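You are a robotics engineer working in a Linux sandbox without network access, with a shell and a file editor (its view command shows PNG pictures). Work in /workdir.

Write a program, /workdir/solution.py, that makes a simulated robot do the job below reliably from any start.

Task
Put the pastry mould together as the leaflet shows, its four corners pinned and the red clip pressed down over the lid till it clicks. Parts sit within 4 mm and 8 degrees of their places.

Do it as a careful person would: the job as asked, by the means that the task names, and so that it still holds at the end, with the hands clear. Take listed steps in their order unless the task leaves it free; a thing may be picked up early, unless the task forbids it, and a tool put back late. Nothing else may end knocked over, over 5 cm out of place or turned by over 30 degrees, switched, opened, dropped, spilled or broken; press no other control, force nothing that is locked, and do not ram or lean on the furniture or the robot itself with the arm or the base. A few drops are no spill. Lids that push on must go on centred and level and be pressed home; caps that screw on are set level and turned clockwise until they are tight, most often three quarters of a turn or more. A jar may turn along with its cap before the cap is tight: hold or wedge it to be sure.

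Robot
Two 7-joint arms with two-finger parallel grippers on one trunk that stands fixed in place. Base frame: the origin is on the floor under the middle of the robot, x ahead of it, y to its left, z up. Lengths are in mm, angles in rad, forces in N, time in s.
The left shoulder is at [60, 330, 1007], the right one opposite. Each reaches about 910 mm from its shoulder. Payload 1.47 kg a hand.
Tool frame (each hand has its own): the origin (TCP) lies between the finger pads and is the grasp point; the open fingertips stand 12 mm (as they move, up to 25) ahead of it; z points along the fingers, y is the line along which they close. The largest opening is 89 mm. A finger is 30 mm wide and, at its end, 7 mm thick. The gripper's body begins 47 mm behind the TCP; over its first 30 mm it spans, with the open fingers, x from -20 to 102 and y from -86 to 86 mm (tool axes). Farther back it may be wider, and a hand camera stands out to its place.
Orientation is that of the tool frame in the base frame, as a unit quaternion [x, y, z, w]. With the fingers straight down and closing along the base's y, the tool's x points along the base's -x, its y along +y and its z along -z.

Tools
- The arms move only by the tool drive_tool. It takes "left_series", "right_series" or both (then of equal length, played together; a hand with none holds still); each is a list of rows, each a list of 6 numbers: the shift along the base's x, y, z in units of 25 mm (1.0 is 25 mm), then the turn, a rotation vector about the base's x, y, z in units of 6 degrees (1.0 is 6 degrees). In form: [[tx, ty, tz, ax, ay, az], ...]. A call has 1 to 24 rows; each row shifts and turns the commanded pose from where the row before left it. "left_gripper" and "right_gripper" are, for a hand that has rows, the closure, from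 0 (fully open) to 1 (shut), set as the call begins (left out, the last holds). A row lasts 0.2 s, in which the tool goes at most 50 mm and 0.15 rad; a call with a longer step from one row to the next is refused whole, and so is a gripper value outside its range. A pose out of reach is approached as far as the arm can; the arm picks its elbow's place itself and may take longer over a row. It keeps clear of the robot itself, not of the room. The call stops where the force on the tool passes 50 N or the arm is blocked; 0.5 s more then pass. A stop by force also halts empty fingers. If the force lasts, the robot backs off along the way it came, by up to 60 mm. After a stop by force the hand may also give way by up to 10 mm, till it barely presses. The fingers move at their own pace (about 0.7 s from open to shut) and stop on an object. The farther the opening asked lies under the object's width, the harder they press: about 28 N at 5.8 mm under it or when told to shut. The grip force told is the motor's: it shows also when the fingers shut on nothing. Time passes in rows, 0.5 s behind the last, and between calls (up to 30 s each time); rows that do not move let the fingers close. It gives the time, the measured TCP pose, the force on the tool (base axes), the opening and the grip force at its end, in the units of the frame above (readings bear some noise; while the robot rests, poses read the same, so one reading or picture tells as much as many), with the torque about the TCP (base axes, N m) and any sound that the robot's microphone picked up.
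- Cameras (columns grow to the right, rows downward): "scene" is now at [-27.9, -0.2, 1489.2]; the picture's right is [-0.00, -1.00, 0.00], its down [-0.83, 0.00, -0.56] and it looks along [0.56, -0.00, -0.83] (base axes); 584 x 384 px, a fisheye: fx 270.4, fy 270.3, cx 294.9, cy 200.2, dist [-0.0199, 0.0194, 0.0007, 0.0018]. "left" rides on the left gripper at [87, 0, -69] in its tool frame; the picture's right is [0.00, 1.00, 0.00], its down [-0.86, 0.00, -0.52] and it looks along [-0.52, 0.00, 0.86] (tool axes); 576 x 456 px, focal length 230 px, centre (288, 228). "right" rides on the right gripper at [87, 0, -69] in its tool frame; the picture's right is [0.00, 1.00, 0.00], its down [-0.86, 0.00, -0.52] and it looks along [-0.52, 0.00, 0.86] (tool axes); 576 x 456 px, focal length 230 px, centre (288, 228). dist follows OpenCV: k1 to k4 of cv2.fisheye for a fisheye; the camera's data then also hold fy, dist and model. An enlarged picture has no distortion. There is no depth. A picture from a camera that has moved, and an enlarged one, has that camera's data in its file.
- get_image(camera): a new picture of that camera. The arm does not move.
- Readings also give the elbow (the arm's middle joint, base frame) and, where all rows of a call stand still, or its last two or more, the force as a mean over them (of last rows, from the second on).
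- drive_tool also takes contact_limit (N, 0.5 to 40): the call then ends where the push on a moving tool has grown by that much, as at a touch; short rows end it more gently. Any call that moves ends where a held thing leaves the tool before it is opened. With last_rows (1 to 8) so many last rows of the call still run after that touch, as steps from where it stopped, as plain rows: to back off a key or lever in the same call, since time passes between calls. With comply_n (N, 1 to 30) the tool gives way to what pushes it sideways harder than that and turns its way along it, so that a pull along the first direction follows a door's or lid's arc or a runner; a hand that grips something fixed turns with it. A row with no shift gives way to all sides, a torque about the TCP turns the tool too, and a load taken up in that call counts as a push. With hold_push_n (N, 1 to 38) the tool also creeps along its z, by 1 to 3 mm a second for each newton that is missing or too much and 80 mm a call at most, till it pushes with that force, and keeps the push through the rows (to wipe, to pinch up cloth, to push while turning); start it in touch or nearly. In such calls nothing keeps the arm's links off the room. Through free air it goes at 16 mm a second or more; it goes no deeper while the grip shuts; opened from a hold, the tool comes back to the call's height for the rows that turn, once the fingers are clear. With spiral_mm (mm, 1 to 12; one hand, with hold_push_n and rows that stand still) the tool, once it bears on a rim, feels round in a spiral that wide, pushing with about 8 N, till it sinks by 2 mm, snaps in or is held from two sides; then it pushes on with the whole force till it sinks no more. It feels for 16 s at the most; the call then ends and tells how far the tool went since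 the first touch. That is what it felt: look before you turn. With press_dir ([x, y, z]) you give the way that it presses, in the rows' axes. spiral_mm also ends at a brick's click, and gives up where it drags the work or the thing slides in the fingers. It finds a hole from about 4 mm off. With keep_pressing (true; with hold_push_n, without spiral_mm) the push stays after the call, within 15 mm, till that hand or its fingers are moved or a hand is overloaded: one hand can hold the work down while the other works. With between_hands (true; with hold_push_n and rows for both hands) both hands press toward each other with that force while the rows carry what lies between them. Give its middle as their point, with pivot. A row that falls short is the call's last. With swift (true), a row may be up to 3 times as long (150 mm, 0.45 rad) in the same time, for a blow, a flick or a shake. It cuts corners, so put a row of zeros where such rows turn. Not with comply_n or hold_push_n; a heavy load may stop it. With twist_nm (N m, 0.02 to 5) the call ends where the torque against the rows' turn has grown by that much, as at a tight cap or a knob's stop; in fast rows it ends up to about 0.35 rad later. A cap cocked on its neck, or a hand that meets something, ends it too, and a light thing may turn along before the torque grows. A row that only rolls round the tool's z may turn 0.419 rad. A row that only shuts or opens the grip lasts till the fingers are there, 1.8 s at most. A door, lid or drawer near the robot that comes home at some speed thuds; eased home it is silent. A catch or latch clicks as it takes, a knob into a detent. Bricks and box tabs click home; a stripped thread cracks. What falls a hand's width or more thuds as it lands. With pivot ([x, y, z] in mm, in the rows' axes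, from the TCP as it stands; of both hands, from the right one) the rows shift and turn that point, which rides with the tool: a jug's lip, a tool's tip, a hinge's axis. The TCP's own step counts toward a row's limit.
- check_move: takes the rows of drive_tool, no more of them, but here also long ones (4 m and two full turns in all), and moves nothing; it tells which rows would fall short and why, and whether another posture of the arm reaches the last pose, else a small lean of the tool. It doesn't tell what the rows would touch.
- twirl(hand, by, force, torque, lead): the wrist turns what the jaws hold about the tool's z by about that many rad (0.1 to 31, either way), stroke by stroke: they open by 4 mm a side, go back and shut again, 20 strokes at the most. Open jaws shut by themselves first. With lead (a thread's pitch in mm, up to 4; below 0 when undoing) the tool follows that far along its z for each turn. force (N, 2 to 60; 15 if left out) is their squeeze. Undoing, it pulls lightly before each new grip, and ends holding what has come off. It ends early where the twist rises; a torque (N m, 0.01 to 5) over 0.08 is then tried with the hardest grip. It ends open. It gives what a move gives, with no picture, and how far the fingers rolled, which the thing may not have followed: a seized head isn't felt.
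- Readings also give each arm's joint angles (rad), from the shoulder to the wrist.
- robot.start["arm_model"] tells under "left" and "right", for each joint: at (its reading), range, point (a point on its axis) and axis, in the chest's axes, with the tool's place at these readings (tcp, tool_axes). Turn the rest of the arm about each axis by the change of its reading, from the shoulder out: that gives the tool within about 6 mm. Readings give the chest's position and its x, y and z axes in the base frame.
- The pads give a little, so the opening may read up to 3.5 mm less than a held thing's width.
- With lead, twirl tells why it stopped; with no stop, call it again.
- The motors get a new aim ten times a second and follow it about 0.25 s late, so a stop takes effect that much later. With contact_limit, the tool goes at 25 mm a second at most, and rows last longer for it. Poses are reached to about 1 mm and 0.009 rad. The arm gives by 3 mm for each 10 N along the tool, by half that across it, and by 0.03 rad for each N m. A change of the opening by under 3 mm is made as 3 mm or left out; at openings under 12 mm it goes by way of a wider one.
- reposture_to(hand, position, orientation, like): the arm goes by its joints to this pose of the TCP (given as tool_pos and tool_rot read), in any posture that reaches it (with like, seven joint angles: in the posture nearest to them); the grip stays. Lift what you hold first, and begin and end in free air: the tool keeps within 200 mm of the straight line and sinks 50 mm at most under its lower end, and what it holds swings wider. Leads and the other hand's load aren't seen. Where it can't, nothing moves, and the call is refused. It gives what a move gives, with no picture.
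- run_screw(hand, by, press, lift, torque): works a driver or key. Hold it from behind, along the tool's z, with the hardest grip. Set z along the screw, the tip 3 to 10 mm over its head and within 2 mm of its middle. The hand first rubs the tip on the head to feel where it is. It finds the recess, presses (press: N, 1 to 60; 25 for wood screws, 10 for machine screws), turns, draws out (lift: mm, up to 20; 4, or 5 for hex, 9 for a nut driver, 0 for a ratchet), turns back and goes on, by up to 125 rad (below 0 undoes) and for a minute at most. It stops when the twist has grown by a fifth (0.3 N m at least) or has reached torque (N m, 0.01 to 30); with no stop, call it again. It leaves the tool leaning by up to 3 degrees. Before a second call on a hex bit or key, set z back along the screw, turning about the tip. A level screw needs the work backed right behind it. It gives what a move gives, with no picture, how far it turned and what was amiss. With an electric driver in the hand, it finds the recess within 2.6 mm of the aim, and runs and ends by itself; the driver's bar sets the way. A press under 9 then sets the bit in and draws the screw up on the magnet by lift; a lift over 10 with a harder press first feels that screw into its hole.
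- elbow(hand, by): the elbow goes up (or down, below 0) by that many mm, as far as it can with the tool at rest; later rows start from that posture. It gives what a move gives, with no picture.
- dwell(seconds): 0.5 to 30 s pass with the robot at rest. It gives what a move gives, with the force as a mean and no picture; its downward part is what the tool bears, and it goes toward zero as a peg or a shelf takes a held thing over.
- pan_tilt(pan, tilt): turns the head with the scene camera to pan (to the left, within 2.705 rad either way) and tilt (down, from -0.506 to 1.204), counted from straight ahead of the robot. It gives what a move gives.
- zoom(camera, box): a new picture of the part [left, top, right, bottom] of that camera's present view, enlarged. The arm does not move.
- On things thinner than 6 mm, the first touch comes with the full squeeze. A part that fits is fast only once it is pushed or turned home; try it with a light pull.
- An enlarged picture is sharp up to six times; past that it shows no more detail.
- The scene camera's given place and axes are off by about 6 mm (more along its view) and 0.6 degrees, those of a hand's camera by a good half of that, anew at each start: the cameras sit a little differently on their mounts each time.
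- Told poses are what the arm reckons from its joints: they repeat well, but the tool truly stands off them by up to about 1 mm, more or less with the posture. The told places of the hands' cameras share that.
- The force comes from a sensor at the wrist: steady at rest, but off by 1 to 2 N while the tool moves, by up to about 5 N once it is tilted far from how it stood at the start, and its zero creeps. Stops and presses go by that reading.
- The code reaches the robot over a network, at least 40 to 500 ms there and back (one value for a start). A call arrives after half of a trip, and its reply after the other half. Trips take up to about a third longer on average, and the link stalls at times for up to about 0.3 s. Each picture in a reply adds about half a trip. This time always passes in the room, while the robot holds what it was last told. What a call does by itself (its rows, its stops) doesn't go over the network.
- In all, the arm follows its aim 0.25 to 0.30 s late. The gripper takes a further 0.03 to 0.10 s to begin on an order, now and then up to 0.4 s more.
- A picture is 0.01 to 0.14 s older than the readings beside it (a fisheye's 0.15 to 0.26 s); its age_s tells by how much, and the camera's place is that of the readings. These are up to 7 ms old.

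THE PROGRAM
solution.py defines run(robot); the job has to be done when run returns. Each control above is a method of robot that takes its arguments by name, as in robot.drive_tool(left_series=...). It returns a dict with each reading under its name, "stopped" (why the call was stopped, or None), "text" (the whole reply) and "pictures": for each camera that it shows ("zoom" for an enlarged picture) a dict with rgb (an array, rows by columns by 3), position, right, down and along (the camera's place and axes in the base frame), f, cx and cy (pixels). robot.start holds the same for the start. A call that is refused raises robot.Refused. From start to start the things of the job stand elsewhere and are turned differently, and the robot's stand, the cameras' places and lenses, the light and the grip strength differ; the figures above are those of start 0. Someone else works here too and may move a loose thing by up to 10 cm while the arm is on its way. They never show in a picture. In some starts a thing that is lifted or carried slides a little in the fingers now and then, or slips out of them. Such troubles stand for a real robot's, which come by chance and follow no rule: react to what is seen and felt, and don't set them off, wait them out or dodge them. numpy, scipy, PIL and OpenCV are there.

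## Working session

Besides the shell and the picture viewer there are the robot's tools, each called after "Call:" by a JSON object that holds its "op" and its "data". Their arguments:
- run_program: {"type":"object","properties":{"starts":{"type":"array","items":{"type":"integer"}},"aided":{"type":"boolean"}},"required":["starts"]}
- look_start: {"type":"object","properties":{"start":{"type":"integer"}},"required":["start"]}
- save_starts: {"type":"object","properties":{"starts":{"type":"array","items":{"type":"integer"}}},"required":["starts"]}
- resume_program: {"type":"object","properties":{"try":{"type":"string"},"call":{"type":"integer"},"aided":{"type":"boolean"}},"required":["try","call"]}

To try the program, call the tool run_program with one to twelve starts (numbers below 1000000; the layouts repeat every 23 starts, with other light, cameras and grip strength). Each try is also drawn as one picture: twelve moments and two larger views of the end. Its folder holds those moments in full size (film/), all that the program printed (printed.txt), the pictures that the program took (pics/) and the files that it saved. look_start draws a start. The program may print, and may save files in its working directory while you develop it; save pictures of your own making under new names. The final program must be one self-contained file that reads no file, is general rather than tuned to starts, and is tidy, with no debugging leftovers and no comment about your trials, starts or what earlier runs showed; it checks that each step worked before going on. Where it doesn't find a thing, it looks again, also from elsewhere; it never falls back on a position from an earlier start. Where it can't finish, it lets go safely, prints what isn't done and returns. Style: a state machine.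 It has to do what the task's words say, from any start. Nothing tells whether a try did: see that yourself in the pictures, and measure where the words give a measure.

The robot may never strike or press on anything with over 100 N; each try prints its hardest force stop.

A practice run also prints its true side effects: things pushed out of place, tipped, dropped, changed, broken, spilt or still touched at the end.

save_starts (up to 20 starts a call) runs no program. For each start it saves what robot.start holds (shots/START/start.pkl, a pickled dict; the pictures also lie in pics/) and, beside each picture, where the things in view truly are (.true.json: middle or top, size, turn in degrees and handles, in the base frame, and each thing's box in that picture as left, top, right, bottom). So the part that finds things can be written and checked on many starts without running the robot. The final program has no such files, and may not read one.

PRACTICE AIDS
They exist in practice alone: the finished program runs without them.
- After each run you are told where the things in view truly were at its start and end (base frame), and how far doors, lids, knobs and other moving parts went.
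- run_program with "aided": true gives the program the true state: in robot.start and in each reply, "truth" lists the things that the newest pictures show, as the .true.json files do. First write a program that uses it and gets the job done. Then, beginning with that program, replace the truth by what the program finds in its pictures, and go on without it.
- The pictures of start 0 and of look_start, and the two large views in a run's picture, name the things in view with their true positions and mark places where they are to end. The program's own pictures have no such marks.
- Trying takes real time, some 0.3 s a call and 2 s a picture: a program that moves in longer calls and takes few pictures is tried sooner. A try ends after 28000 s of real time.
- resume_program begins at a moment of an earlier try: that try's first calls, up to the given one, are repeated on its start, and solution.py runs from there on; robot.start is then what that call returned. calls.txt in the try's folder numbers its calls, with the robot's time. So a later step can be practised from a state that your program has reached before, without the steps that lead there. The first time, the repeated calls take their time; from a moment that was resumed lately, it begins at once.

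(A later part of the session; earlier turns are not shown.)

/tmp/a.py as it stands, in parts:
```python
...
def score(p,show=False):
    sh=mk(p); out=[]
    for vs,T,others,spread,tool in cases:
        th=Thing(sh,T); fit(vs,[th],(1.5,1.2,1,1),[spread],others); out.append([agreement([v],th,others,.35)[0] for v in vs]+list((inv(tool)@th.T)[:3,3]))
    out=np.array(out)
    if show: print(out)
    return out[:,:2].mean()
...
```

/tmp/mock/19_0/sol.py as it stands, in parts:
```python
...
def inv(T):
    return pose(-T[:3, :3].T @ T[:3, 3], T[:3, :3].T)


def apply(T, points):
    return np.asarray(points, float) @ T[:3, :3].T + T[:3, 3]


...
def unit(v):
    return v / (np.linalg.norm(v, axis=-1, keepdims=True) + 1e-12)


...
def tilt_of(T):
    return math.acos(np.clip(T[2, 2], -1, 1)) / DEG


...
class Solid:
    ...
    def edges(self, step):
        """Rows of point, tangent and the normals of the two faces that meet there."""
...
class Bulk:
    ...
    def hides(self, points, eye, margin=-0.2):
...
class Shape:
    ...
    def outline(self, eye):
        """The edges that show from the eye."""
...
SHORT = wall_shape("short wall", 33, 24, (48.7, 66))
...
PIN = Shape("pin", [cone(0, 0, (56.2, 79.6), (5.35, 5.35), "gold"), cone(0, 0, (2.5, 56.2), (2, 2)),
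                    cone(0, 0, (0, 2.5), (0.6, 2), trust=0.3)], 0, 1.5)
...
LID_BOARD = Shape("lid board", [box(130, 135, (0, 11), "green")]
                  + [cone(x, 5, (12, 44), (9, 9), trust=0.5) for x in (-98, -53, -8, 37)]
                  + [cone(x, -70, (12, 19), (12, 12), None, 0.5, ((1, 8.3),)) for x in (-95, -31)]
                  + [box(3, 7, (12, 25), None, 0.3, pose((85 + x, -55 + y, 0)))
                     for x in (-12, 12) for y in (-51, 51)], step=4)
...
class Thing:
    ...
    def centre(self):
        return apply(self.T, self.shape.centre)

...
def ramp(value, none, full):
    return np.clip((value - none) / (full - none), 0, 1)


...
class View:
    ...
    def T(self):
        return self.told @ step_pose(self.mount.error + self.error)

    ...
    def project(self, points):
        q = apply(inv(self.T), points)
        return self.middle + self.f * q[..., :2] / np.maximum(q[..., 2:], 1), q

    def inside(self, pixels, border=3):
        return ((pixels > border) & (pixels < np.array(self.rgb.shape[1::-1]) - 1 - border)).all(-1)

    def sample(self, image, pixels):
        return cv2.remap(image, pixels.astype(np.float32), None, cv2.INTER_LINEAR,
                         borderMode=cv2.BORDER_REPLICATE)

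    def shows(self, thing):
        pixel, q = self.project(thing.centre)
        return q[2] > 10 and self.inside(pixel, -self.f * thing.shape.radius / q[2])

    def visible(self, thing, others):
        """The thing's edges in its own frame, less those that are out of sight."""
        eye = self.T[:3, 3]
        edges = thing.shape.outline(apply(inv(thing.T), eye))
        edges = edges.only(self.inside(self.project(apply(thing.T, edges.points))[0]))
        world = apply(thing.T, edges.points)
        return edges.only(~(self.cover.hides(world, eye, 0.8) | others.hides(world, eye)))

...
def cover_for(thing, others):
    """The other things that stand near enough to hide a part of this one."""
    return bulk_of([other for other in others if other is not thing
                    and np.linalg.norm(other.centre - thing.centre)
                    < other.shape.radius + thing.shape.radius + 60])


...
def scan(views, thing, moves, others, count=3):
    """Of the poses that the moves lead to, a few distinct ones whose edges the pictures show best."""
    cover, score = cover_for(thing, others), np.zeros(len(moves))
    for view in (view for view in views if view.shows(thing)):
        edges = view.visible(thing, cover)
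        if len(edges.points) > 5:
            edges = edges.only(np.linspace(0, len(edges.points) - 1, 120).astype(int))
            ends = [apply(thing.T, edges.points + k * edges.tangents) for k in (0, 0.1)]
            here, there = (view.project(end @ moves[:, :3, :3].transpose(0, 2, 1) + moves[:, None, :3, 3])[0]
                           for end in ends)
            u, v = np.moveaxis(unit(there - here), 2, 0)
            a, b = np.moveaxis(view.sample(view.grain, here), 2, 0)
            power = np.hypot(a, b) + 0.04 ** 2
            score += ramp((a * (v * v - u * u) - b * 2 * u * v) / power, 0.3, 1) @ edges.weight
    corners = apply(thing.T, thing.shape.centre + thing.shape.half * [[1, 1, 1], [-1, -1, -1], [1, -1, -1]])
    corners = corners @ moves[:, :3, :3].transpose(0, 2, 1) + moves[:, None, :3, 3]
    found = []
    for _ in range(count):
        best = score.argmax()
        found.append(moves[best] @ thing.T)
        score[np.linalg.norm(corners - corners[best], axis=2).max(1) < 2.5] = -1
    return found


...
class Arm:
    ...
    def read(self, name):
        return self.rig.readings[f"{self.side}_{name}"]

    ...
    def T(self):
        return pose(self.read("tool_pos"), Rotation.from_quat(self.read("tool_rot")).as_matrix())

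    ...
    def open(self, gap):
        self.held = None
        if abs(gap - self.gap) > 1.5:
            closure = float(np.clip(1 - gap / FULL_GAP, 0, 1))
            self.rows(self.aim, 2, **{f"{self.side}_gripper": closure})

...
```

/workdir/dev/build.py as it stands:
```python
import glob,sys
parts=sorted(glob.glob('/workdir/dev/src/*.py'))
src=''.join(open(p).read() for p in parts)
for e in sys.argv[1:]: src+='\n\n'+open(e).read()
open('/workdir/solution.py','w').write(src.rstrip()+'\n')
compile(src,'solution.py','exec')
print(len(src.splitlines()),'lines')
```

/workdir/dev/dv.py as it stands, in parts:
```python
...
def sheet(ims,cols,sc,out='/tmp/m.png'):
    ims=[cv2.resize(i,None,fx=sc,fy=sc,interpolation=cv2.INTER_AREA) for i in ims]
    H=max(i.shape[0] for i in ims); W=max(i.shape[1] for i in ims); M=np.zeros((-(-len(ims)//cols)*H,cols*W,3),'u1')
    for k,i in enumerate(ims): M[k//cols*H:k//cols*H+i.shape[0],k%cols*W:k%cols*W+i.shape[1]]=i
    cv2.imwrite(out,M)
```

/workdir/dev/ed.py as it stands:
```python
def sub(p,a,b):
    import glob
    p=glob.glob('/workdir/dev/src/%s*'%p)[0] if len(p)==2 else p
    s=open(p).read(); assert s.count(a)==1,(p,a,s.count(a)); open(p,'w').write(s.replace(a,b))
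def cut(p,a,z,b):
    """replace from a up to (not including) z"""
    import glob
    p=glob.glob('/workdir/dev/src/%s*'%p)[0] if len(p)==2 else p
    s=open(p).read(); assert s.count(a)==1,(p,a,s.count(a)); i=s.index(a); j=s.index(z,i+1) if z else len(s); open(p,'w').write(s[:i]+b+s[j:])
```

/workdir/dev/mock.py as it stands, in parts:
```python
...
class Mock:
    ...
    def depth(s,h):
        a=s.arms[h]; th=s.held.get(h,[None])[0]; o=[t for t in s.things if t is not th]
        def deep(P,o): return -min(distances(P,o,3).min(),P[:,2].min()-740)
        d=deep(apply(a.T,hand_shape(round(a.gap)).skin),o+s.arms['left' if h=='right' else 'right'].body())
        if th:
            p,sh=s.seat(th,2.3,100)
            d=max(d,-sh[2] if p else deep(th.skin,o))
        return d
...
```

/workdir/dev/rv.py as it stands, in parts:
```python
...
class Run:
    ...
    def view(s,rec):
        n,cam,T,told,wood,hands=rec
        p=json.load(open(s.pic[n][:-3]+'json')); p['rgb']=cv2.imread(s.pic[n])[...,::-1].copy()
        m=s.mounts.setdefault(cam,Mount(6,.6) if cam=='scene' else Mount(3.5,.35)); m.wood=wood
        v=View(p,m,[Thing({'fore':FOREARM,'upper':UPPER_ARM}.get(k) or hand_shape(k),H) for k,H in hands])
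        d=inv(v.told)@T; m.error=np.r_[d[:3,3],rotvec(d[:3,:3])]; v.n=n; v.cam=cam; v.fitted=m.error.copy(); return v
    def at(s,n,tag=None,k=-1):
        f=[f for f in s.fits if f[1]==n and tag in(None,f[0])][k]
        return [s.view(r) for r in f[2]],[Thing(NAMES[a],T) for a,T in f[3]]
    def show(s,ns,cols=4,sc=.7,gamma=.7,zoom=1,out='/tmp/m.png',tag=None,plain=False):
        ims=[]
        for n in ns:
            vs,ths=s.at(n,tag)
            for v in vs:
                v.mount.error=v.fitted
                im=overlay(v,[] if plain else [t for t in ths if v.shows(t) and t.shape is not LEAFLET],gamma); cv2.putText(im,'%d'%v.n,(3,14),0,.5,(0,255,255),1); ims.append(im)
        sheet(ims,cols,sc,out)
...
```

```bash
cd /workdir && python3 - <<'E'
exec(open('/workdir/dev/ed.py').read())
cut('30','''            ends = [apply(thing.T, edges.points + k''','''    corners = apply(thing.T, thing.shape.centre''','''            ends = [apply(thing.T, edges.points + k * edges.tangents) for k in (0, 0.1)]
            for first in range(0, len(moves), 2000):
                some = moves[first:first + 2000]
                here, there = (view.project(end @ some[:, :3, :3].transpose(0, 2, 1) + some[:, None, :3, 3])[0]
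                               for end in ends)
                u, v = np.moveaxis(unit(there - here), 2, 0)
                a, b = np.moveaxis(view.sample(view.grain, here), 2, 0)
                along = (a * (v * v - u * u) - b * 2 * u * v) / (np.hypot(a, b) + 0.04 ** 2)
                score[first:first + 2000] += ramp(along, 0.3, 1) @ edges.weight
''')
E
pkill -f dev/mock.py; (PICS=1 timeout 570 python3 dev/mock.py 19 0 &) ; timeout 570 python3 dev/mock.py 4 0; python3 dev/sum.py 'm*' 1
```

```text
##### 19_0
    == survey #4
#29  plan long wall [638 294 787] -55 tilt 0 left w 3 gap 25 lean 0 0 aside True 0.4s
    == set_down #38 long wall
    == seek #48 long wall
#57  plan sole [639 125 746 ] 92 tilt 0 left w 53 gap 66 feel True lean 0 0 0.1s
    == set_down #73 sole
#111  plan long wall [400 -19 774] 89 tilt 0 left w 3 gap 25 lean 0 0 0.3s
    #131 long wall   misfit [ 0.2 -0.   0.2] 0.1 OK m 0.7
#135  plan long wall [535 432 787] 161 tilt 0 left w 3 gap 25 lean 0 0 0.1s
    #155 long wall   misfit [-0.   0.1  0.1] 0.1 OK m 0.7
#159  plan short wall [492 390 787 ] 170 tilt 0 left w 3 gap 25 lean 0 0 0.2s
    #182 short wall   misfit [0.  0.2 0.1] 0.0 OK m 0.7
#186  plan short wall [519 514 787] 8 tilt 0 left w 3 gap 25 lean 0 0 0.1s
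    #209 short wall   misfit [-0.   0.1  0.1] 0.1 OK m 0.7
#213  plan pin [617 -48 791] -0 tilt 0 left w 11 gap 31 lean 0 0 0.2s
== grasp #217 pin !! TROUBLE the pin is stuck
    == put_away #222 pin
== put_away #222 pin   ** now pin [ 405.5 -201.3  744.4] yaw -154.7 tilt 87.0
    == seek #230 pin
  lost pin [ 410.  -200.   765.3] yaw -90.0 tilt 48.0
#240  plan pin [617 -93 791] 0 tilt 0 right w 11 gap 31 lean 0 0 0.2s
== grasp #244 pin !! TROUBLE the pin is stuck
    == put_away #249 pin
== put_away #249 pin   ** now pin [374.9 -77.7 744.4] yaw -113.4 tilt 87.0
    == seek #257 pin
  lost pin [370.  -60.  765.3] yaw -90.0 tilt 48.0
#268  plan pin [ 617 -138 791] 0 tilt 0 right w 11 gap 31 lean 0 0 0.2s
== grasp #272 pin !! TROUBLE the pin is stuck
    == put_away #277 pin
== put_away #277 pin   ** now pin [ 433.2 -316.8  744.4] yaw -98.5 tilt 87.0
    == seek #285 pin
  lost pin [ 430.  -320.2  765.3] yaw -90.0 tilt 48.0
#296  plan pin [ 617 -184 789] 0 tilt 0 right w 11 gap 31 lean 0 0 0.3s
    #318 pin   misfit [0.  0.1 0.1] 0.1 OK m 0.8
== choose #322 pin !! TROUBLE no hand can take the pin
    == seek #323 pin
== choose #333 pin !! TROUBLE no hand can take the pin
    == seek #334 pin
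== choose #343 pin !! TROUBLE no hand can take the pin
    == seek #344 pin
== choose #353 pin !! TROUBLE no hand can take the pin
    == seek #354 pin
== choose #363 pin !! TROUBLE no hand can take the pin
    == seek #364 pin
== choose #373 pin !! TROUBLE no hand can take the pin
    == seek #374 pin
== choose #383 pin !! TROUBLE no hand can take the pin
    == seek #384 pin
== choose #393 pin !! TROUBLE no hand can take the pin
    == seek #394 pin
  >> Not done: pin, pin, pin, lid, clip, chimney, chimney MOCK seated 5/12 calls 404 135s
##### 4_0
    == survey #4
#29  plan long wall [680 290 787] 71 tilt 3 left w 3 gap 25 lean 3 0 aside True 0.5s
    == set_down #38 long wall
    == seek #48 long wall
#58  plan sole [592 145 746 ] 90 tilt 0 left w 53 gap 66 feel True lean 0 0 0.1s
    == set_down #73 sole
#109  plan long wall [409 20 774] 90 tilt 0 left w 3 gap 25 lean 0 0 0.3s
    #129 long wall   misfit [ 0.1 -0.   0.2] 0.1 OK m 0.7
#133  plan long wall [668 533 787] 94 tilt 0 left w 3 gap 25 lean 0 0 0.1s
    #153 long wall   misfit [0.1 0.1 0. ] 0.1 OK m 0.7
#157  plan short wall [512 384 787 ] -170 tilt 0 left w 3 gap 25 lean 0 0 0.2s
    #180 short wall   misfit [0.  0.2 0.1] 0.1 OK m 0.7
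#184  plan short wall [566 623 748 ] 179 tilt 93 left w 66 gap 82 lean 3 3 1.3s
    == hand_over #198 short wall
    #225 short wall   misfit [ 0.3  0.2 -0.1] 0.0 OK m 0.7
#229  plan pin [617 -47 791] 0 tilt 0 left w 11 gap 31 lean 0 0 0.2s
== grasp #234 pin !! TROUBLE the pin is stuck
    == put_away #239 pin
== put_away #239 pin   ** now pin [ 383.9 -180.4  744.4] yaw 123.9 tilt 87.0
    == seek #247 pin
  lost pin [ 390.  -180.   765.3] yaw -90.0 tilt 48.0
#258  plan pin [617 -92 791] 0 tilt 0 right w 11 gap 31 lean 0 0 0.2s
== grasp #262 pin !! TROUBLE the pin is stuck
    == put_away #267 pin
== put_away #267 pin   ** now pin [398.9 -59.5 744.4] yaw -98.3 tilt 87.0
    == seek #275 pin
  lost pin [400.  -60.  765.3] yaw 90.0 tilt 48.0
#286  plan pin [ 617 -137 791] 0 tilt 0 right w 11 gap 31 lean 0 0 0.2s
== grasp #290 pin !! TROUBLE the pin is stuck
    == put_away #295 pin
== put_away #295 pin   ** now pin [384.8  56.5 744.4] yaw 43.9 tilt 87.0
    == seek #303 pin
  lost pin [380.   60.  765.3] yaw -90.0 tilt 48.0
#314  plan pin [ 617 -183 791] 0 tilt 0 right w 11 gap 31 lean 0 0 0.4s
    #337 pin   misfit [-0.   0.   0.1] 0.1 OK m 0.8
== choose #341 pin !! TROUBLE no hand can take the pin
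    == seek #342 pin
== choose #351 pin !! TROUBLE no hand can take the pin
    == seek #352 pin
== choose #361 pin !! TROUBLE no hand can take the pin
    == seek #362 pin
== choose #371 pin !! TROUBLE no hand can take the pin
    == seek #372 pin
== choose #381 pin !! TROUBLE no hand can take the pin
    == seek #382 pin
== choose #391 pin !! TROUBLE no hand can take the pin
    == seek #392 pin
== choose #401 pin !! TROUBLE no hand can take the pin
    == seek #402 pin
== choose #411 pin !! TROUBLE no hand can take the pin
    == seek #412 pin
  >> Not done: pin, pin, pin, lid, clip, chimney, chimney MOCK seated 5/12 calls 422 145s
```

```bash
cd /workdir && python3 - <<'E'
exec(open('/workdir/dev/ed.py').read())
sub('dev/mock.py',"            d=max(d,-sh[2] if p else deep(th.skin,o))","            if th.shape is PIN and tilt_of(th.T)<8: o=[t for t in o if t.shape is not LID_BOARD]\n            d=max(d,-sh[2] if p else deep(th.skin,o))")
E
(timeout 570 python3 dev/mock.py 19 0 &) ; timeout 570 python3 dev/mock.py 4 0; sleep 5; python3 dev/sum.py 'm*' 0; python3 dev/build.py dev/hook.py
```

```text
##### 19_0
#29  plan long wall [638 294 787] -55 tilt 0 left w 3 gap 25 lean 0 0 aside True 0.4s
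#57  plan sole [639 125 746 ] 92 tilt 0 left w 53 gap 66 feel True lean 0 0 0.1s
== release #373 clip   ** now clip [404.9 150.5 793.2] yaw 150.6 tilt 0.0
== release #373 clip !! TROUBLE the clip is not seen in its place
    #373 clip   misfit [0. 0. 0.] 0.0 NOT OK m 0.0
  lost clip [520.  139.8 798.1] yaw -89.9 tilt 0.0
== release #414 clip   ** now clip [391.3 166.5 748. ] yaw 2.2 tilt 90.0
== release #414 clip !! TROUBLE the clip is not seen in its place
    #414 clip   misfit [ 0. -0. -0.] 0.0 NOT OK m 0.0
  lost clip [520.1 139.8 798.1] yaw -89.9 tilt 0.0
== release #472 clip   ** now clip [630.4 143.4 793.2] yaw -174.2 tilt 0.0
== release #472 clip !! TROUBLE the clip is not seen in its place
    #472 clip   misfit [ 0.  0. -0.] 0.0 NOT OK m 0.0
  lost clip [520.1 139.8 798.1] yaw -89.9 tilt 0.0
== insert #496 clip !! TROUBLE the short wall has left its place
  >> 
##### 4_0
#29  plan long wall [680 290 787] 71 tilt 3 left w 3 gap 25 lean 3 0 aside True 0.4s
#58  plan sole [592 145 746 ] 90 tilt 0 left w 53 gap 66 feel True lean 0 0 0.1s
== insert #347 lid !! TROUBLE the pin has left its place
== insert #383 lid !! TROUBLE the pin has left its place
== insert #419 lid !! TROUBLE the pin has left its place
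== insert #454 lid !! TROUBLE the pin has left its place
== insert #489 lid !! TROUBLE the pin has left its place
== insert #524 lid !! TROUBLE the pin has left its place
== insert #560 lid !! TROUBLE the pin has left its place
== insert #595 lid !! TROUBLE the pin has left its place
  >> Not done: lid, clip, chimney, chimney MOCK seated 8/12 calls 621 182s
2237 lines
```

```bash
cd /workdir && pkill -f dev/mock.py; awk '/== insert #347/,/TROUBLE/' /tmp/mock/4_0/log.txt | grep -v '^     #' | cut -c1-200; awk '/== insert #496/,/TROUBLE/' /tmp/mock/19_0/log.txt | grep -v '^     #' | cut -c1-200
```

```text
== insert #347 lid
  watch pin [576.5 231.3 794.8] yaw 0.1 tilt 0.9 [-5.4 -5.2  0.1] [-4.9 -5.4 -0. ] 0.08054765917009833 m 0.10 AMISS
  gauge #352 d [ 0.1  0.2 -0.3] [ 0.2 -0.1 -0.2] m 0.69 sole 0.81 [-0.1  0.2 60.3] wob [ 0.1 -0.   0.2  0.   0.1 -0.2] [-0.  -0.   0.1 -0.  -0.1  0.2]
  watch pin [576.4 231.3 794.8] yaw 0.1 tilt 1.1 [-0.  0.  0.] [-4.9 -5.4 -0. ] 0.021650735089474158 m 0.10 AMISS
  gauge #355 d [-0. -0.  0.] [0.1 0.  0. ] m 0.60 sole 0.82 [ 0. -0. 60.] wob [ 0.1  0.   0.1 -0.   0.1 -0.1] [-0.  -0.   0.1 -0.  -0.1  0.1]
!! TROUBLE the pin has left its place
== insert #496 clip
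  gauge #501 d [ 0.2 -0.  -0.3] [ 0.  -0.1 -0.2] m 0.82 sole 0.86 [ -0.2  -0.  110.3] wob [-0.  -0.   0.1  0.  -0.1 -0.1] [ 0. -0. -0. -0. -0. -0.]
  watch long wall [560.1 139.7 779.9] yaw -91.5 tilt 0.3 [ 2.3  0.1 -0. ] [ 0.2  2.4 -0. ] 1.6425016830539594 m 0.63 
  watch short wall [526.2  47.  779.9] yaw -179.8 tilt 0.0 [ 5.  -0.5 -0. ] [-6.   0.2 -0. ] 0.07566124333937696 m 0.47 AMISS
  watch pin [561.7  43.1 794.8] yaw -179.9 tilt 3.1 [ 0.6 -0.   0.2] [ 5.6  0.1 -0.1] 0.07369377336444025 m 0.57 AMISS
  watch pin [563.1 236.3 794.7] yaw 0.1 tilt 3.0 [1.5 0.2 0.1] [ 0.9 -0.2  0.1] 0.17382743898861888 m 0.80 
  watch pin [478.3  42.9 794.8] yaw -179.9 tilt 3.1 [0.8 1.  0. ] [ 5.9  0.1 -0.1] 0.06636923819603117 m 0.51 AMISS
  gauge #506 d [-0.   0.   0.3] [-0.   0.1  0.1] m 0.79 sole 0.87 [0.  0.  9.7] wob [-0.  -0.   0.1 -0.  -0.1 -0. ] [-0.  -0.  -0.   0.  -0.  -0.1]
  watch short wall [526.1  46.9 779.9] yaw -179.8 tilt 0.0 [-0.1 -0.   0. ] [-5.9  0.2 -0. ] 0.09528258640555835 m 0.47 AMISS
  watch pin [561.4  43.1 794.8] yaw -179.9 tilt 3.1 [-0.3 -0.  -0. ] [ 5.8  0.1 -0.1] 0.01844083152269698 m 0.62 AMISS
  watch pin [478.2  42.9 794.8] yaw -179.9 tilt 3.1 [-0.2 -0.  -0. ] [ 5.9  0.1 -0.2] 0.06881015989258568 m 0.55 AMISS
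  gauge #509 d [-0.  -0.  -0.1] [0. 0. 0.] m 0.76 sole 0.86 [ 0.  -0.  10.1] wob [-0.  -0.   0.2 -0.  -0.1 -0.1] [-0.  -0.  -0.   0.  -0.  -0.1]
!! TROUBLE the short wall has left its place
```

Call:
{"op": "run_program", "data": {"starts": [3,11]}}

```text
start 3: the program ran to its end; ended at 753 s after 448 calls; force stops 0; side effects: none; picture: runs/017_start3/film.png
truly, at the start (base frame, mm): mould sole middle [590.0, 95.0, 746.0], turned -90.0 degrees; long mould wall middle [526.0, 484.0, 787.0], turned -91.0 degrees; short mould wall middle [533.0, 335.0, 787.0], turned 174.0 degrees; long mould wall middle [638.0, 382.0, 787.0], turned -90.0 degrees; short mould wall middle [564.0, 421.0, 787.0], turned 86.0 degrees; corner pin middle [615.0, -97.0, 792.0], turned -90.0 degrees; corner pin middle [615.0, -142.0, 792.0], turned -90.0 degrees; corner pin middle [615.0, -187.0, 792.0], turned -90.0 degrees; corner pin middle [615.0, -232.0, 792.0], turned -90.0 degrees; mould lid middle [698.0, -195.0, 763.0], turned -90.0 degrees; pastry chimney middle [611.0, -57.0, 758.0], turned 105.0 degrees; pastry chimney middle [563.0, -162.0, 770.0], turned 136.0 degrees; lid clip middle [555.0, -280.0, 805.0], turned -90.0 degrees; mould wall board middle [619.0, 374.0, 746.0], turned -96.0 degrees
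truly, at the end (base frame, mm): mould sole middle [361.0, 40.0, 746.0], turned -90.0 degrees; long mould wall middle [323.0, 41.0, 782.0], turned 90.0 degrees; short mould wall middle [361.0, -52.0, 782.0], turned -180.0 degrees; long mould wall middle [400.0, 41.0, 782.0], turned -90.0 degrees; short mould wall middle [360.0, 133.0, 782.0], turned 0.0 degrees; corner pin middle [402.0, -55.0, 797.0], turned 69.0 degrees; corner pin middle [402.0, 138.0, 797.0], turned 87.0 degrees; corner pin middle [320.0, -56.0, 797.0], turned 30.0 degrees; corner pin middle [319.0, 137.0, 797.0], turned 91.0 degrees; mould lid middle [362.0, 40.0, 822.0], turned 90.0 degrees; pastry chimney middle [363.0, 101.0, 824.0], turned 116.0 degrees; pastry chimney middle [363.0, -20.0, 824.0], turned 146.0 degrees; lid clip middle [361.0, 40.0, 800.0], turned 90.0 degrees
Looking again: the mould seems to have been disturbed.
The mould is put together.

start 11: the program ran to its end; ended at 865 s after 477 calls; force stops 0; side effects: none; picture: runs/017_start11/film.png
truly, at the start (base frame, mm): mould sole middle [590.0, 145.0, 746.0], turned -90.0 degrees; long mould wall middle [738.0, 400.0, 787.0], turned 97.0 degrees; short mould wall middle [481.0, 403.0, 787.0], turned -12.0 degrees; long mould wall middle [637.0, 471.0, 787.0], turned -80.0 degrees; short mould wall middle [607.0, 317.0, 787.0], turned 39.0 degrees; corner pin middle [615.0, -47.0, 792.0], turned -90.0 degrees; corner pin middle [615.0, -92.0, 792.0], turned -90.0 degrees; corner pin middle [615.0, -137.0, 792.0], turned -90.0 degrees; corner pin middle [615.0, -182.0, 792.0], turned -90.0 degrees; mould lid middle [698.0, -145.0, 763.0], turned -90.0 degrees; pastry chimney middle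 [540.0, -50.0, 770.0], turned -90.0 degrees; pastry chimney middle [512.0, -134.0, 770.0], turned -146.0 degrees; lid clip middle [555.0, -230.0, 805.0], turned -90.0 degrees; mould lid board middle [610.0, -145.0, 762.0], turned -90.0 degrees; mould wall board middle [608.0, 424.0, 746.0], turned -92.0 degrees
truly, at the end (base frame, mm): mould sole middle [360.0, -39.0, 746.0], turned -90.0 degrees; long mould wall middle [397.0, -39.0, 782.0], turned -90.0 degrees; short mould wall middle [359.0, 53.0, 782.0], turned -1.0 degrees; long mould wall middle [322.0, -39.0, 782.0], turned 90.0 degrees; short mould wall middle [360.0, -132.0, 782.0], turned 179.0 degrees; corner pin middle [400.0, 57.0, 797.0], turned 69.0 degrees; corner pin middle [454.0, 68.0, 746.0], turned -117.0 degrees; corner pin middle [401.0, -137.0, 797.0], turned 69.0 degrees; corner pin middle [346.0, 149.0, 746.0], turned -135.0 degrees; mould lid middle [697.0, -145.0, 763.0], turned -90.0 degrees; pastry chimney middle [540.0, -50.0, 770.0], turned -90.0 degrees; pastry chimney middle [511.0, -134.0, 770.0], turned -146.0 degrees; lid clip middle [554.0, -230.0, 805.0], turned -90.0 degrees
Looking again: the short wall does not go into its place.
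Looking again: the pin has left its place.
Looking again: the pin has left its place.
Looking again: no hand can take the pin.
Looking again: no hand can take the pin.
Looking again: no hand can take the pin.
Looking again: no hand can take the pin.
Looking again: no hand can take the pin.
Looking again: no hand can take the pin.
Not done: pin, pin, lid, clip, chimney, chimney
```

```bash
cd /workdir; python3 dev/sum.py 017 1 | cut -c1-150; grep -n heard runs/017*/log.txt | cut -c1-220; awk '/== press/,/== choose/' runs/017_start3/log.txt | cut -c1-200
```

```text
##### 017_start11
    == survey #4
#29  plan sole [588 144 746 ] 89 tilt 0 left w 53 gap 66 feel True lean 0 0 0.1s
    == set_down #44 sole
#82  plan long wall [738 400 787 ] 96 tilt 0 left w 3 gap 25 lean 0 0 0.2s
    #102 long wall   misfit [ 0.   0.1 -0.2] 0.2 OK m 0.7
#106  plan long wall [637 472 783] -80 tilt 1 left w 3 gap 25 lean 1 0 0.2s
    #128 long wall   misfit [-0.3  0.  -0.1] 0.2 OK m 0.8
#132  plan short wall [608 316 784] 39 tilt 0 left w 3 gap 25 lean 1 0 0.3s
== insert #141 short wall !! TROUBLE the short wall does not go into its place
    == put_away #201 short wall
    == seek #209 short wall
#219  plan short wall [508 80 774] -90 tilt 0 left w 3 gap 25 lean 0 0 0.4s
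    #244 short wall   misfit [ 0.7  0.5 -0.1] 0.4 OK m 0.7
#248  plan short wall [480 401 787 ] -12 tilt 0 left w 3 gap 25 lean 0 0 0.3s
    #273 short wall   misfit [-0.6 -0.4 -0.1] 0.0 OK m 0.7
#277  plan pin [615 -48 791] -0 tilt 0 left w 11 gap 31 lean 0 0 0.2s
    #304 pin   misfit [-0.2  0.3 -0.1] 0.1 OK m 0.7
#308  plan pin [ 613 -138 791] -0 tilt 0 right w 11 gap 31 lean 0 0 0.2s
    #336 pin   misfit [0.7 0.3 0.1] 0.0 OK m 0.8
#340  plan pin [615 -93 791] -0 tilt 0 right w 11 gap 31 lean 0 0 0.2s
== insert #349 pin !! TROUBLE the pin has left its place
    == put_away #360 pin
    == seek #367 pin
  lost pin [510.4 119.4 767.5] yaw -85.7 tilt 47.9
#378  plan pin [ 613 -184 791] -0 tilt 0 right w 11 gap 31 lean 0 0 0.4s
== insert #388 pin !! TROUBLE the pin has left its place
    == put_away #399 pin
    == seek #406 pin
  lost pin [380.  179.4 767.5] yaw -86.0 tilt 48.0
== choose #416 pin !! TROUBLE no hand can take the pin
    == seek #417 pin
== choose #426 pin !! TROUBLE no hand can take the pin
    == seek #427 pin
== choose #436 pin !! TROUBLE no hand can take the pin
    == seek #437 pin
== choose #446 pin !! TROUBLE no hand can take the pin
    == seek #447 pin
== choose #456 pin !! TROUBLE no hand can take the pin
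    == seek #457 pin
== choose #466 pin !! TROUBLE no hand can take the pin
    == seek #467 pin
  >> Not done: pin, pin, lid, clip, chimney, chimney
##### 017_start3
    == survey #4
#29  plan sole [591 94 746 ] 89 tilt 0 left w 53 gap 66 feel True lean 0 0 0.1s
    == set_down #44 sole
#82  plan long wall [639 381 787] -90 tilt 0 left w 3 gap 25 lean 0 0 0.2s
    #102 long wall   misfit [0.3 0.6 0. ] 0.3 OK m 0.7
#106  plan long wall [528 484 787 ] -90 tilt 0 left w 3 gap 25 lean 0 0 0.2s
    #131 long wall   misfit [ 0.2 -0.5 -0. ] 0.2 OK m 0.7
#135  plan short wall [534 334 787 ] 174 tilt 0 left w 3 gap 25 lean 0 0 0.2s
    #159 short wall   misfit [ 1.  -0.4  0.1] 0.1 OK m 0.7
#163  plan short wall [565 420 787] 86 tilt 0 left w 3 gap 25 lean 0 0 0.2s
    #187 short wall   misfit [-0.6 -0.1  0. ] 0.1 OK m 0.7
#191  plan pin [615 -98 791] -0 tilt 0 right w 11 gap 31 lean 0 0 0.2s
    #219 pin   misfit [-0.2 -0.7 -0. ] 0.2 OK m 0.7
#223  plan pin [ 615 -143 791] 0 tilt 0 right w 11 gap 31 lean 0 0 0.2s
    #245 pin   misfit [ 0.8  0.5 -0. ] 0.2 OK m 0.7
#249  plan pin [ 615 -188 791] -0 tilt 0 right w 11 gap 31 lean 0 0 0.5s
    #276 pin   misfit [-0.7 -0.2  0.1] 0.1 OK m 0.7
#280  plan pin [ 615 -233 791] 0 tilt 0 right w 11 gap 31 lean 0 0 0.2s
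== release #305 pin !! TROUBLE the mould seems to have been disturbed
    #305 pin   misfit [ 0.  -0.4  0.1] 0.0 OK m 0.7
    == seek #310 pin
#320  plan lid [ 698 -195 763] 89 tilt 0 right w 10 gap 32 lean 0 0 0.1s
    #345 lid   misfit [ 0.  -0.3  0.2] 0.4 OK m 0.7
#349  plan clip [ 555 -280 805] 89 tilt 0 right w 27 gap 49 lean 0 0 0.1s
    == press #381 clip
    #386 clip   misfit [1.1 1.  0.1] 0.3 OK m 0.6
#390  plan chimney [ 563 -162 770 ] 0 tilt 0 left w 26 gap 46 lean 0 0 0.2s
    #411 chimney   misfit [ 0.3 -0.2  0.4] 0.0 OK m 0.6
#415  plan chimney [611 -57 758 ] 0 tilt 0 left w 26 gap 46 lean 0 0 0.2s
    #435 chimney   misfit [ 0.5 -0.5  0.3] 0.0 OK m 0.6
  final long wall [-0.8  0.1  0.1] 0.1
  final long wall [ 1.4  1.3 -0.1] 0.1
  final short wall [ 1.7 -0.3  0. ] 0.3
  final short wall [-1.4  1.  -0.2] 0.2
  final pin [-0.6 -0.4 -0.1] 0.1
  final pin [ 1.2  0.4 -0. ] 0.3
  final pin [-0.3 -0.5 -0.1] 0.3
  final pin [-0.2 -0.5 -0. ] 0.0
  final lid [-0.  -0.3  0.1] 0.3
  final clip [ 0.2  0.8 -0.1] 0.5
  final chimney [ 0.1 -0.   0.4] 0.0
  final chimney [0.7 0.1 0.4] 0.1
  >> The mould is put together.
runs/017_start3/log.txt:416:     #383 640s drive r n8 {'hold_push_n': 24} [362.4, 40.9, 864.0] F [-7.5, -7.3, 23.4] gap 28.1  | heard: snap
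== press #381 clip
     #382 637s drive r n8 {'hold_push_n': 12} [363.2, 40.8, 864.9] F [-2.3, -0.9, 11.7] gap 28.1 
     #383 640s drive r n8 {'hold_push_n': 24} [362.4, 40.9, 864.0] F [-7.5, -7.3, 23.4] gap 28.1  | heard: snap
     #384 642s drive r n8 {'hold_push_n': 38} [362.8, 41.1, 862.8] F [-11.9, -11.9, 37.6] gap 28.1 
     #385 643s drive r n2  [362.7, 41.0, 862.7] F [-10.6, -10.4, 34.4] gap 28.1 
     #386 647s drive r n24 {'contact_limit': 3} [361.8, 40.4, 862.7] F [-1.2, 1.4, -0.2] gap 28.1 TOUCH
  height clip [ 2.2  0.4 -0.5]
== release #386 clip
     #387 649s drive r n2  [361.8, 39.3, 862.4] F [-0.2, 0.2, -0.1] gap 39.3 
     #388 651s drive r n6  [362.1, 39.3, 932.6] F [-0.1, 0.5, 0.0] gap 39.3 
  misfit [1.1 1.  0.1] 0.3898826725773261 OK m 0.61
== choose #390 clip
```

View /workdir/runs/017_start3/film.png

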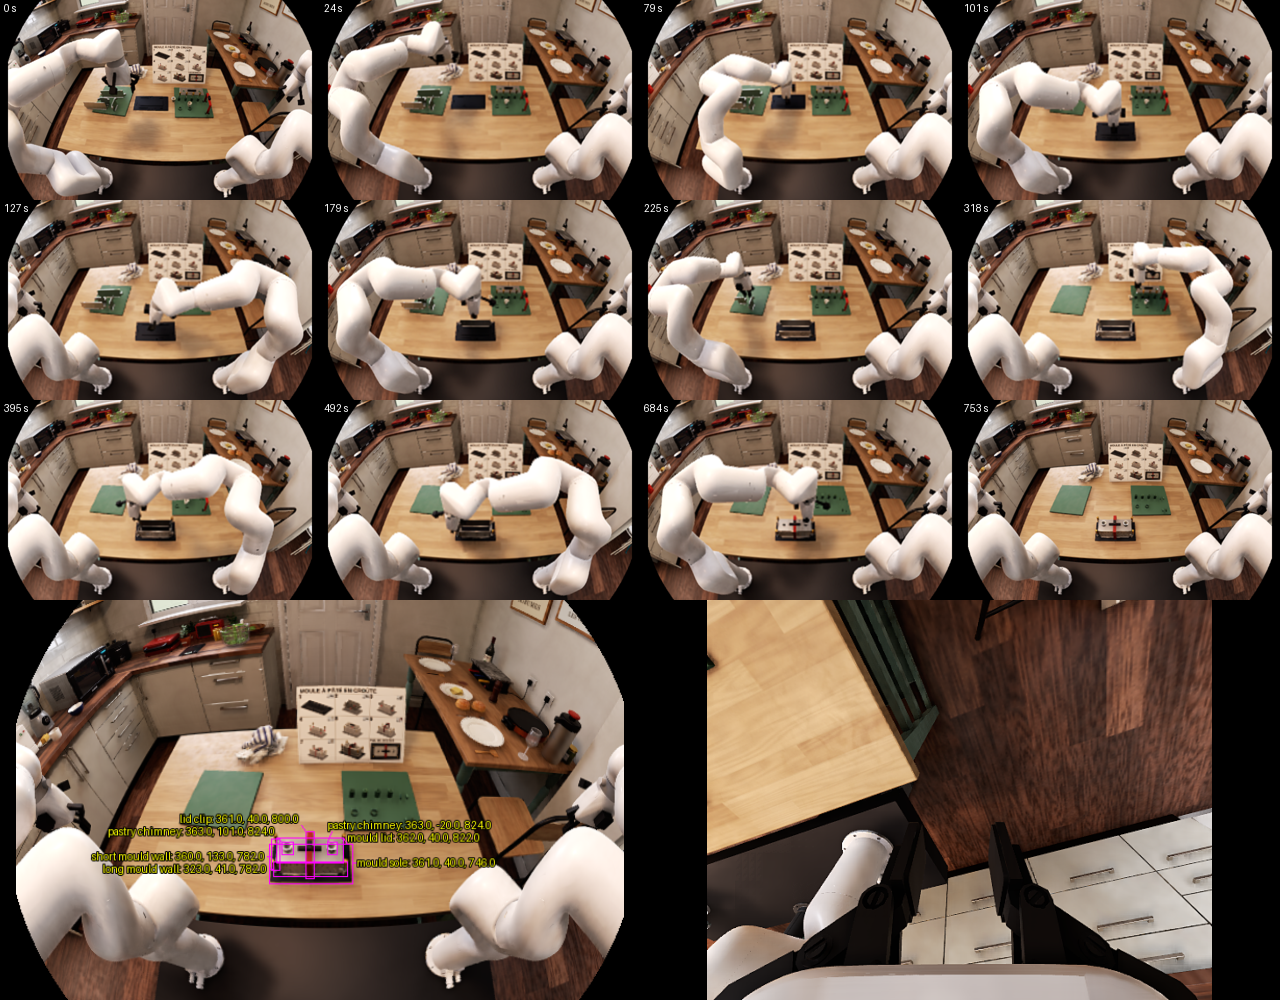

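```bash
cd /workdir && awk '/== insert #141/,/== recover/' runs/017_start11/log.txt | sed 's/ wob.*//; s/drive //; s/gap.*TOUCH/TOUCH/; s/ gap .*//; s/.contact_limit.: //' | cut -c1-130 | head -60; grep -n "watch\|gone" runs/017_start*/log.txt | sed 's/runs.017_//; s/\([0-9]\.[0-9]\)[0-9]\{3,\}/\1/' | cut -c1-170
```

```text
== insert #141 short wall
     #142 266s l n2  [607.6, 314.6, 913.2] F [0.1, -0.1, 0.0]
     #143 271s repos l n0  [358.7, -133.7, 916.4] F [-0.1, -0.1, -0.1]
  gauge #145 d [-1.   0.8  0.9] [-0.1  0.2 -0.1] m 0.58 sole 0.67 [ 1.1  4.9 98.9]
     #146 274s l n1 {4} [360.3, -132.6, 917.3] F [0.1, -0.1, -0.5]
     #147 280s l n23 {4} [359.6, -132.7, 825.0] F [0.0, -0.1, 0.0]
  gauge #149 d [-0.2 -0.   0.6] [-0.   0.1 -0.2] m 0.57 sole 0.65 [0.4 3.9 6.9]
     #150 283s l n1 {4} [360.6, -133.0, 827.0] F [-0.1, 0.1, -0.1]
  gauge #152 d [ 0.1 -0.2  0.1] [-0.   0.1  0. ] m 0.56 sole 0.65 [-0.4  4.   8.8]
     #153 286s l n1 {4} [360.7, -132.8, 827.0] F [-0.1, 0.0, -0.1]
     #154 287s l n2 {4} [360.4, -128.9, 825.3] F [-0.2, 0.0, -0.4]
  gauge #156 d [-1.4  0.1 -4.1] [ 0.   1.5 -0. ] m 0.55 sole 0.68 [ 1.2  0.1 11.2]
     #157 290s l n2 {4} [362.8, -129.1, 821.6] F [0.0, 0.1, -0.3]
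  gauge #159 d [-0.1 -0.5  0.3] [ 0.  -0.1  0.1] m 0.53 sole 0.67 [-0.2 -0.2  7.3]
     #160 292s l n1 {4} [362.6, -130.0, 821.4] F [-0.1, -0.2, -0.2]
     #161 294s l n1  [362.7, -128.7, 821.4] F [-0.1, -0.1, -0.2]
     #162 295s l n1  [362.8, -129.9, 821.1] F [-0.2, -0.1, -0.2]
     #163 297s l n11 {2} [362.8, -129.9, 817.9] F [-0.3, 0.4, 0.3] TOUCH
     #164 298s l n2  [362.5, -129.4, 820.9] F [-0.1, 0.0, -0.3]
  gauge #166 d [ 0.3 -0.  -0.9] [ 0.   0.7 -0.1] m 0.57 sole 0.67 [-0.5  0.3  7.5]
     #167 300s l n1 {4} [362.1, -129.5, 820.2] F [0.0, 0.0, -0.1]
     #168 302s l n1  [362.3, -129.3, 820.2] F [0.0, -0.1, -0.1]
     #169 303s l n1  [362.2, -128.3, 820.1] F [0.0, -0.2, 0.0]
     #170 304s l n11 {2} [362.4, -128.6, 817.7] F [0.2, 0.0, 0.2] TOUCH
     #171 305s l n1  [363.1, -129.3, 820.2] F [0.2, -0.1, -0.5]
  gauge #173 d [-0.2  0.2 -0.1] [-0.1 -0.  -0. ] m 0.51 sole 0.70 [-0.2  0.1  6.9]
     #174 308s l n1 {4} [363.2, -129.3, 820.4] F [0.0, 0.1, -0.4]
     #175 309s l n1  [362.0, -129.4, 820.5] F [0.0, -0.2, -0.4]
     #176 311s l n11 {2} [362.2, -129.7, 818.0] F [0.1, -0.3, 0.3] TOUCH
     #177 312s l n1  [361.3, -128.8, 820.2] F [0.3, -0.2, -0.3]
  gauge #179 d [-0.   0.1  0. ] [ 0.  -0.2  0. ] m 0.51 sole 0.70 [ 1.6 -0.4  6.9]
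     #180 315s l n1 {4} [362.5, -128.9, 820.2] F [0.2, -0.1, -0.1]
     #181 316s l n1  [363.4, -128.7, 820.1] F [0.1, 0.1, 0.0]
     #182 317s l n1  [363.3, -129.9, 819.9] F [0.1, 0.0, 0.0]
     #183 318s l n11 {2} [363.5, -129.6, 817.8] F [0.1, 0.3, 0.5] TOUCH
     #184 320s l n1  [363.3, -129.7, 820.9] F [0.1, -0.1, -0.1]
  gauge #186 d [-0.4 -0.1  0.2] [ 0.  -0.3  0. ] m 0.52 sole 0.69 [-0.3  0.4  7.4]
     #187 322s l n1 {4} [363.3, -129.6, 820.7] F [-0.1, -0.2, -0.2]
     #188 323s l n1  [362.3, -130.4, 820.5] F [-0.1, 0.0, 0.2]
     #189 324s l n1  [363.6, -130.4, 820.2] F [0.0, 0.0, 0.0]
     #190 326s l n11 {2} [363.7, -129.9, 817.9] F [0.3, 0.0, 0.2] TOUCH
     #191 327s l n1  [362.5, -130.1, 820.7] F [0.2, 1.0, 0.1]
  gauge #193 d [-0.   0.1 -0.1] [ 0.2 -0.1 -0.1] m 0.51 sole 0.69 [0.4 1.2 7.3]
     #194 330s l n1 {4} [362.2, -129.4, 820.8] F [0.0, -0.1, -0.1]
     #195 331s l n1  [363.4, -128.3, 820.6] F [0.2, 0.1, -0.2]
     #196 332s l n1  [363.4, -127.3, 820.6] F [0.1, -0.1, -0.1]
     #197 334s l n11 {2} [363.6, -127.8, 817.8] F [0.4, 0.0, 0.3] TOUCH
     #198 335s l n1  [362.5, -127.5, 820.7] F [-0.1, 0.0, -0.2]
  gauge #200 d [-0.2  0.1  0. ] [-0.1  0.   0. ] m 0.50 sole 0.70 [ 0.3 -1.3  7.3]
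     #201 338s l n1 {4} [362.4, -128.8, 820.4] F [0.0, 0.0, -0.3]
!! TROUBLE the short wall does not go into its place
== recover #201 short wall
start11/log.txt:377:  watch pin [ 395.2 -139.   796.5] yaw -179.9 tilt 1.3 [-5.2 -1.9 -0.2] [5. 2. 0.] 0.3 m 0.15 AMISS
start11/log.txt:380:  watch pin [ 395.1 -139.   796.5] yaw -179.9 tilt 1.2 [-0.1 -0.   0. ] [5.2 1.9 0. ] 0.5 m 0.13 AMISS
start11/log.txt:400:  watch pin [ 400.  -137.   796.7] yaw 180.0 tilt 1.4 [4.9 2.  0.1] [ 0.3  0.3 -0. ] 0.3 m 0.74 
start11/log.txt:426:  watch pin [ 404.7 -138.1  796.7] yaw 180.0 tilt 1.6 [ 4.3 -0.9  0. ] [-4.5  1.2  0. ] 0.2 m 0.11 AMISS
start11/log.txt:429:  watch pin [ 404.6 -138.1  796.8] yaw 180.0 tilt 1.6 [-0.1 -0.   0. ] [-4.4  1.2  0. ] 0.2 m 0.14 AMISS
start11/log.txt:447:  watch pin [ 399.9 -137.1  796.7] yaw 180.0 tilt 1.4 [-4.6  1.  -0.1] [0.3 0.3 0. ] 0.1 m 0.73 
start3/log.txt:333:  watch pin [404.6 141.  796.6] yaw 0.3 tilt 3.1 [0.6 3.5 0.1] [1.9 3.5 0. ] 0.1 m 0.11 AMISS
start3/log.txt:345:  watch pin [404.4 138.  796.6] yaw 0.3 tilt 2.8 [-0.2 -3.  -0. ] [1.2 0.3 0.1] 0.0 m 0.59 
start3/log.txt:378:  watch long wall [402.2  41.8 781.8] yaw -90.8 tilt 0.1 [1.7 0.8 0. ] [-1.6  1.5  0. ] 1.0 m 0.44 
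start3/log.txt:489:  watch long wall [400.8  41.1 781.8] yaw -89.7 tilt 0.1 [-1.6  0.5  0.1] [-0.8  0.1  0.1] 0.1 m 0.66 
```

```bash
cd /workdir && cat > /tmp/v.py <<'E'
exec(open('/workdir/dev/dv.py').read()); exec(open('/workdir/dev/rv.py').read())
r=Run('017_start11'); print([f[:2] for f in r.fits if 350<f[1]<362])
r.show([152,156],cols=4,sc=.75)
a=cv2.imread('/tmp/m.png')
n=[f[1] for f in r.fits if 350<f[1]<362 and f[0]=='gauge'][-1]
r.show([n],cols=2,sc=.75); b=cv2.imread('/tmp/m.png')
r=Run('017_start3'); r.show([309],cols=2,sc=.75,tag='watch'); c=cv2.imread('/tmp/m.png')
sheet([a,np.hstack([b,c])],1,.9)
E
python3 /tmp/v.py
```

```text
[('gauge', 354), ('gauge', 357), ('gauge', 360)]
```

View /tmp/m.png

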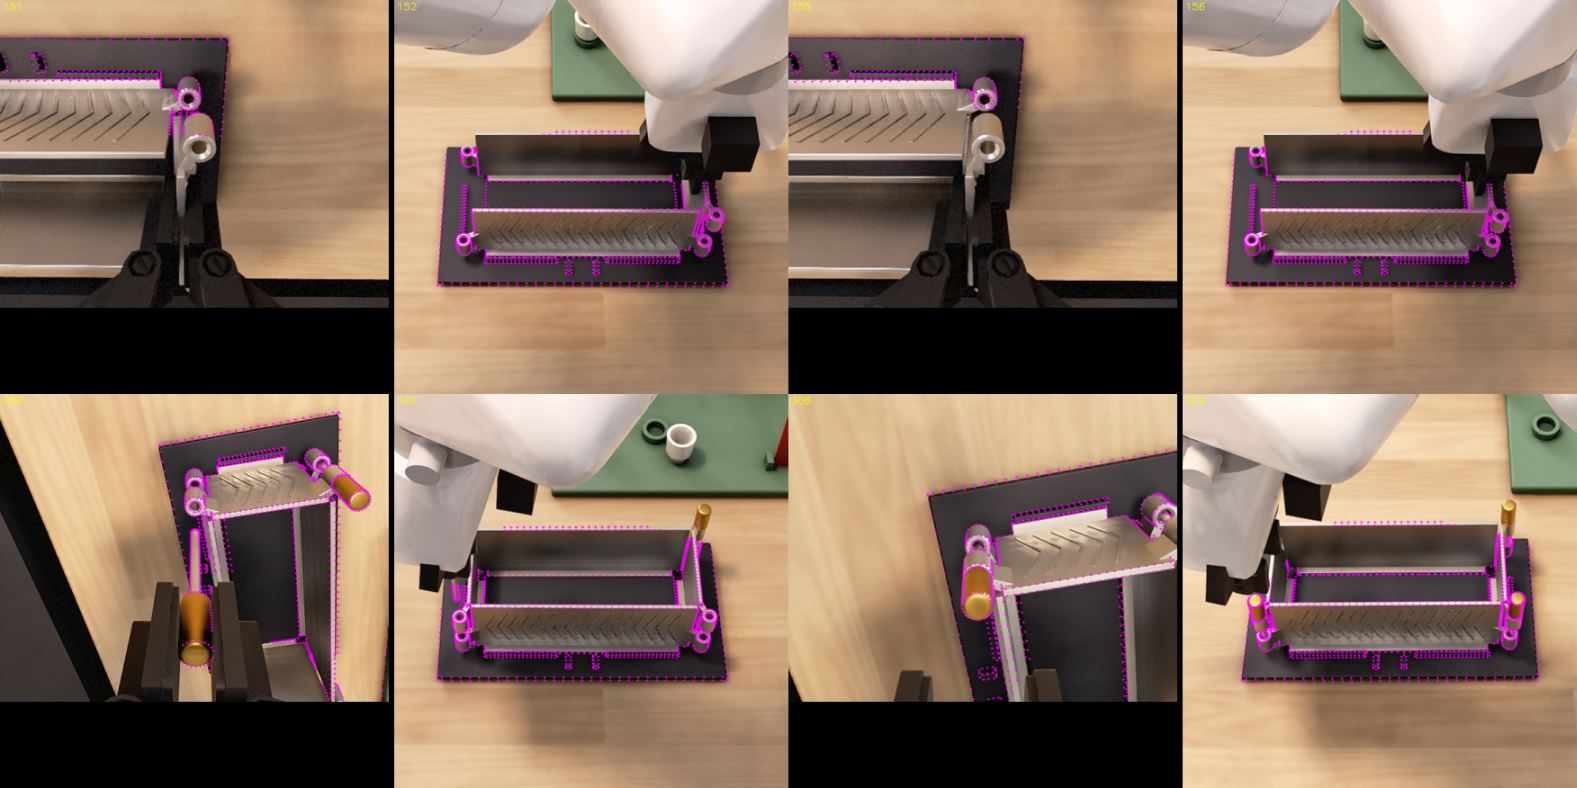

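```bash
cd /workdir && cat > /tmp/v.py <<'E'
exec(open('/workdir/dev/dv.py').read()); exec(open('/workdir/dev/rv.py').read())
r=Run('017_start11')
for n in (145,149,152,156,159):
    vs,ths=r.at(n); w=min([t for t in ths if t.shape is SHORT],key=lambda t:t.centre[1])
    for v in vs:
        v.mount.error=v.fitted
        eye=v.T[:3,3]; e=w.shape.outline(apply(inv(w.T),eye)); P=apply(w.T,e.points)
        print(n,v.cam,v.shows(w),apply(inv(w.T),eye),len(P),v.inside(v.project(P)[0]).sum(),(~v.cover.hides(P,eye,.8)).sum(),(~cover_for(w,ths).hides(P,eye)).sum(),len(v.visible(w,cover_for(w,ths)).points), apply(inv(v.hands[0].T),eye))
E
python3 /tmp/v.py
```

```text
145 left True [-93.58   3.28 146.71] 205 205 44 205 44 [ 92.08   3.71 -76.55]
145 scene True [ 387.46 -132.02  660.02] 266 266 158 266 158 [-391.32 -132.23 -587.47]
149 left True [-93.92   3.17 147.11] 205 205 44 197 36 [ 92.04   3.28 -76.49]
149 scene True [ 386.52 -131.48  752.68] 266 266 155 232 121 [-392.54 -130.82 -678.87]
152 left True [-94.21   3.11 147.2 ] 205 205 55 197 47 [ 92.21   3.05 -76.63]
152 scene True [ 391.97 -131.23  748.32] 266 266 155 236 125 [-398.97 -131.1  -673.72]
156 left True [-98.16   3.39 140.73] 204 204 5 184 1 [ 91.96   3.46 -76.79]
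156 scene True [ 371.43 -127.53  756.06] 265 265 153 218 106 [-398.82 -127.   -675.45]
159 left True [-98.04   3.35 141.04] 204 204 23 174 8 [ 91.99   3.13 -76.59]
159 scene True [ 395.89 -126.57  747.73] 266 266 157 216 107 [-421.42 -127.16 -666.8 ]
```

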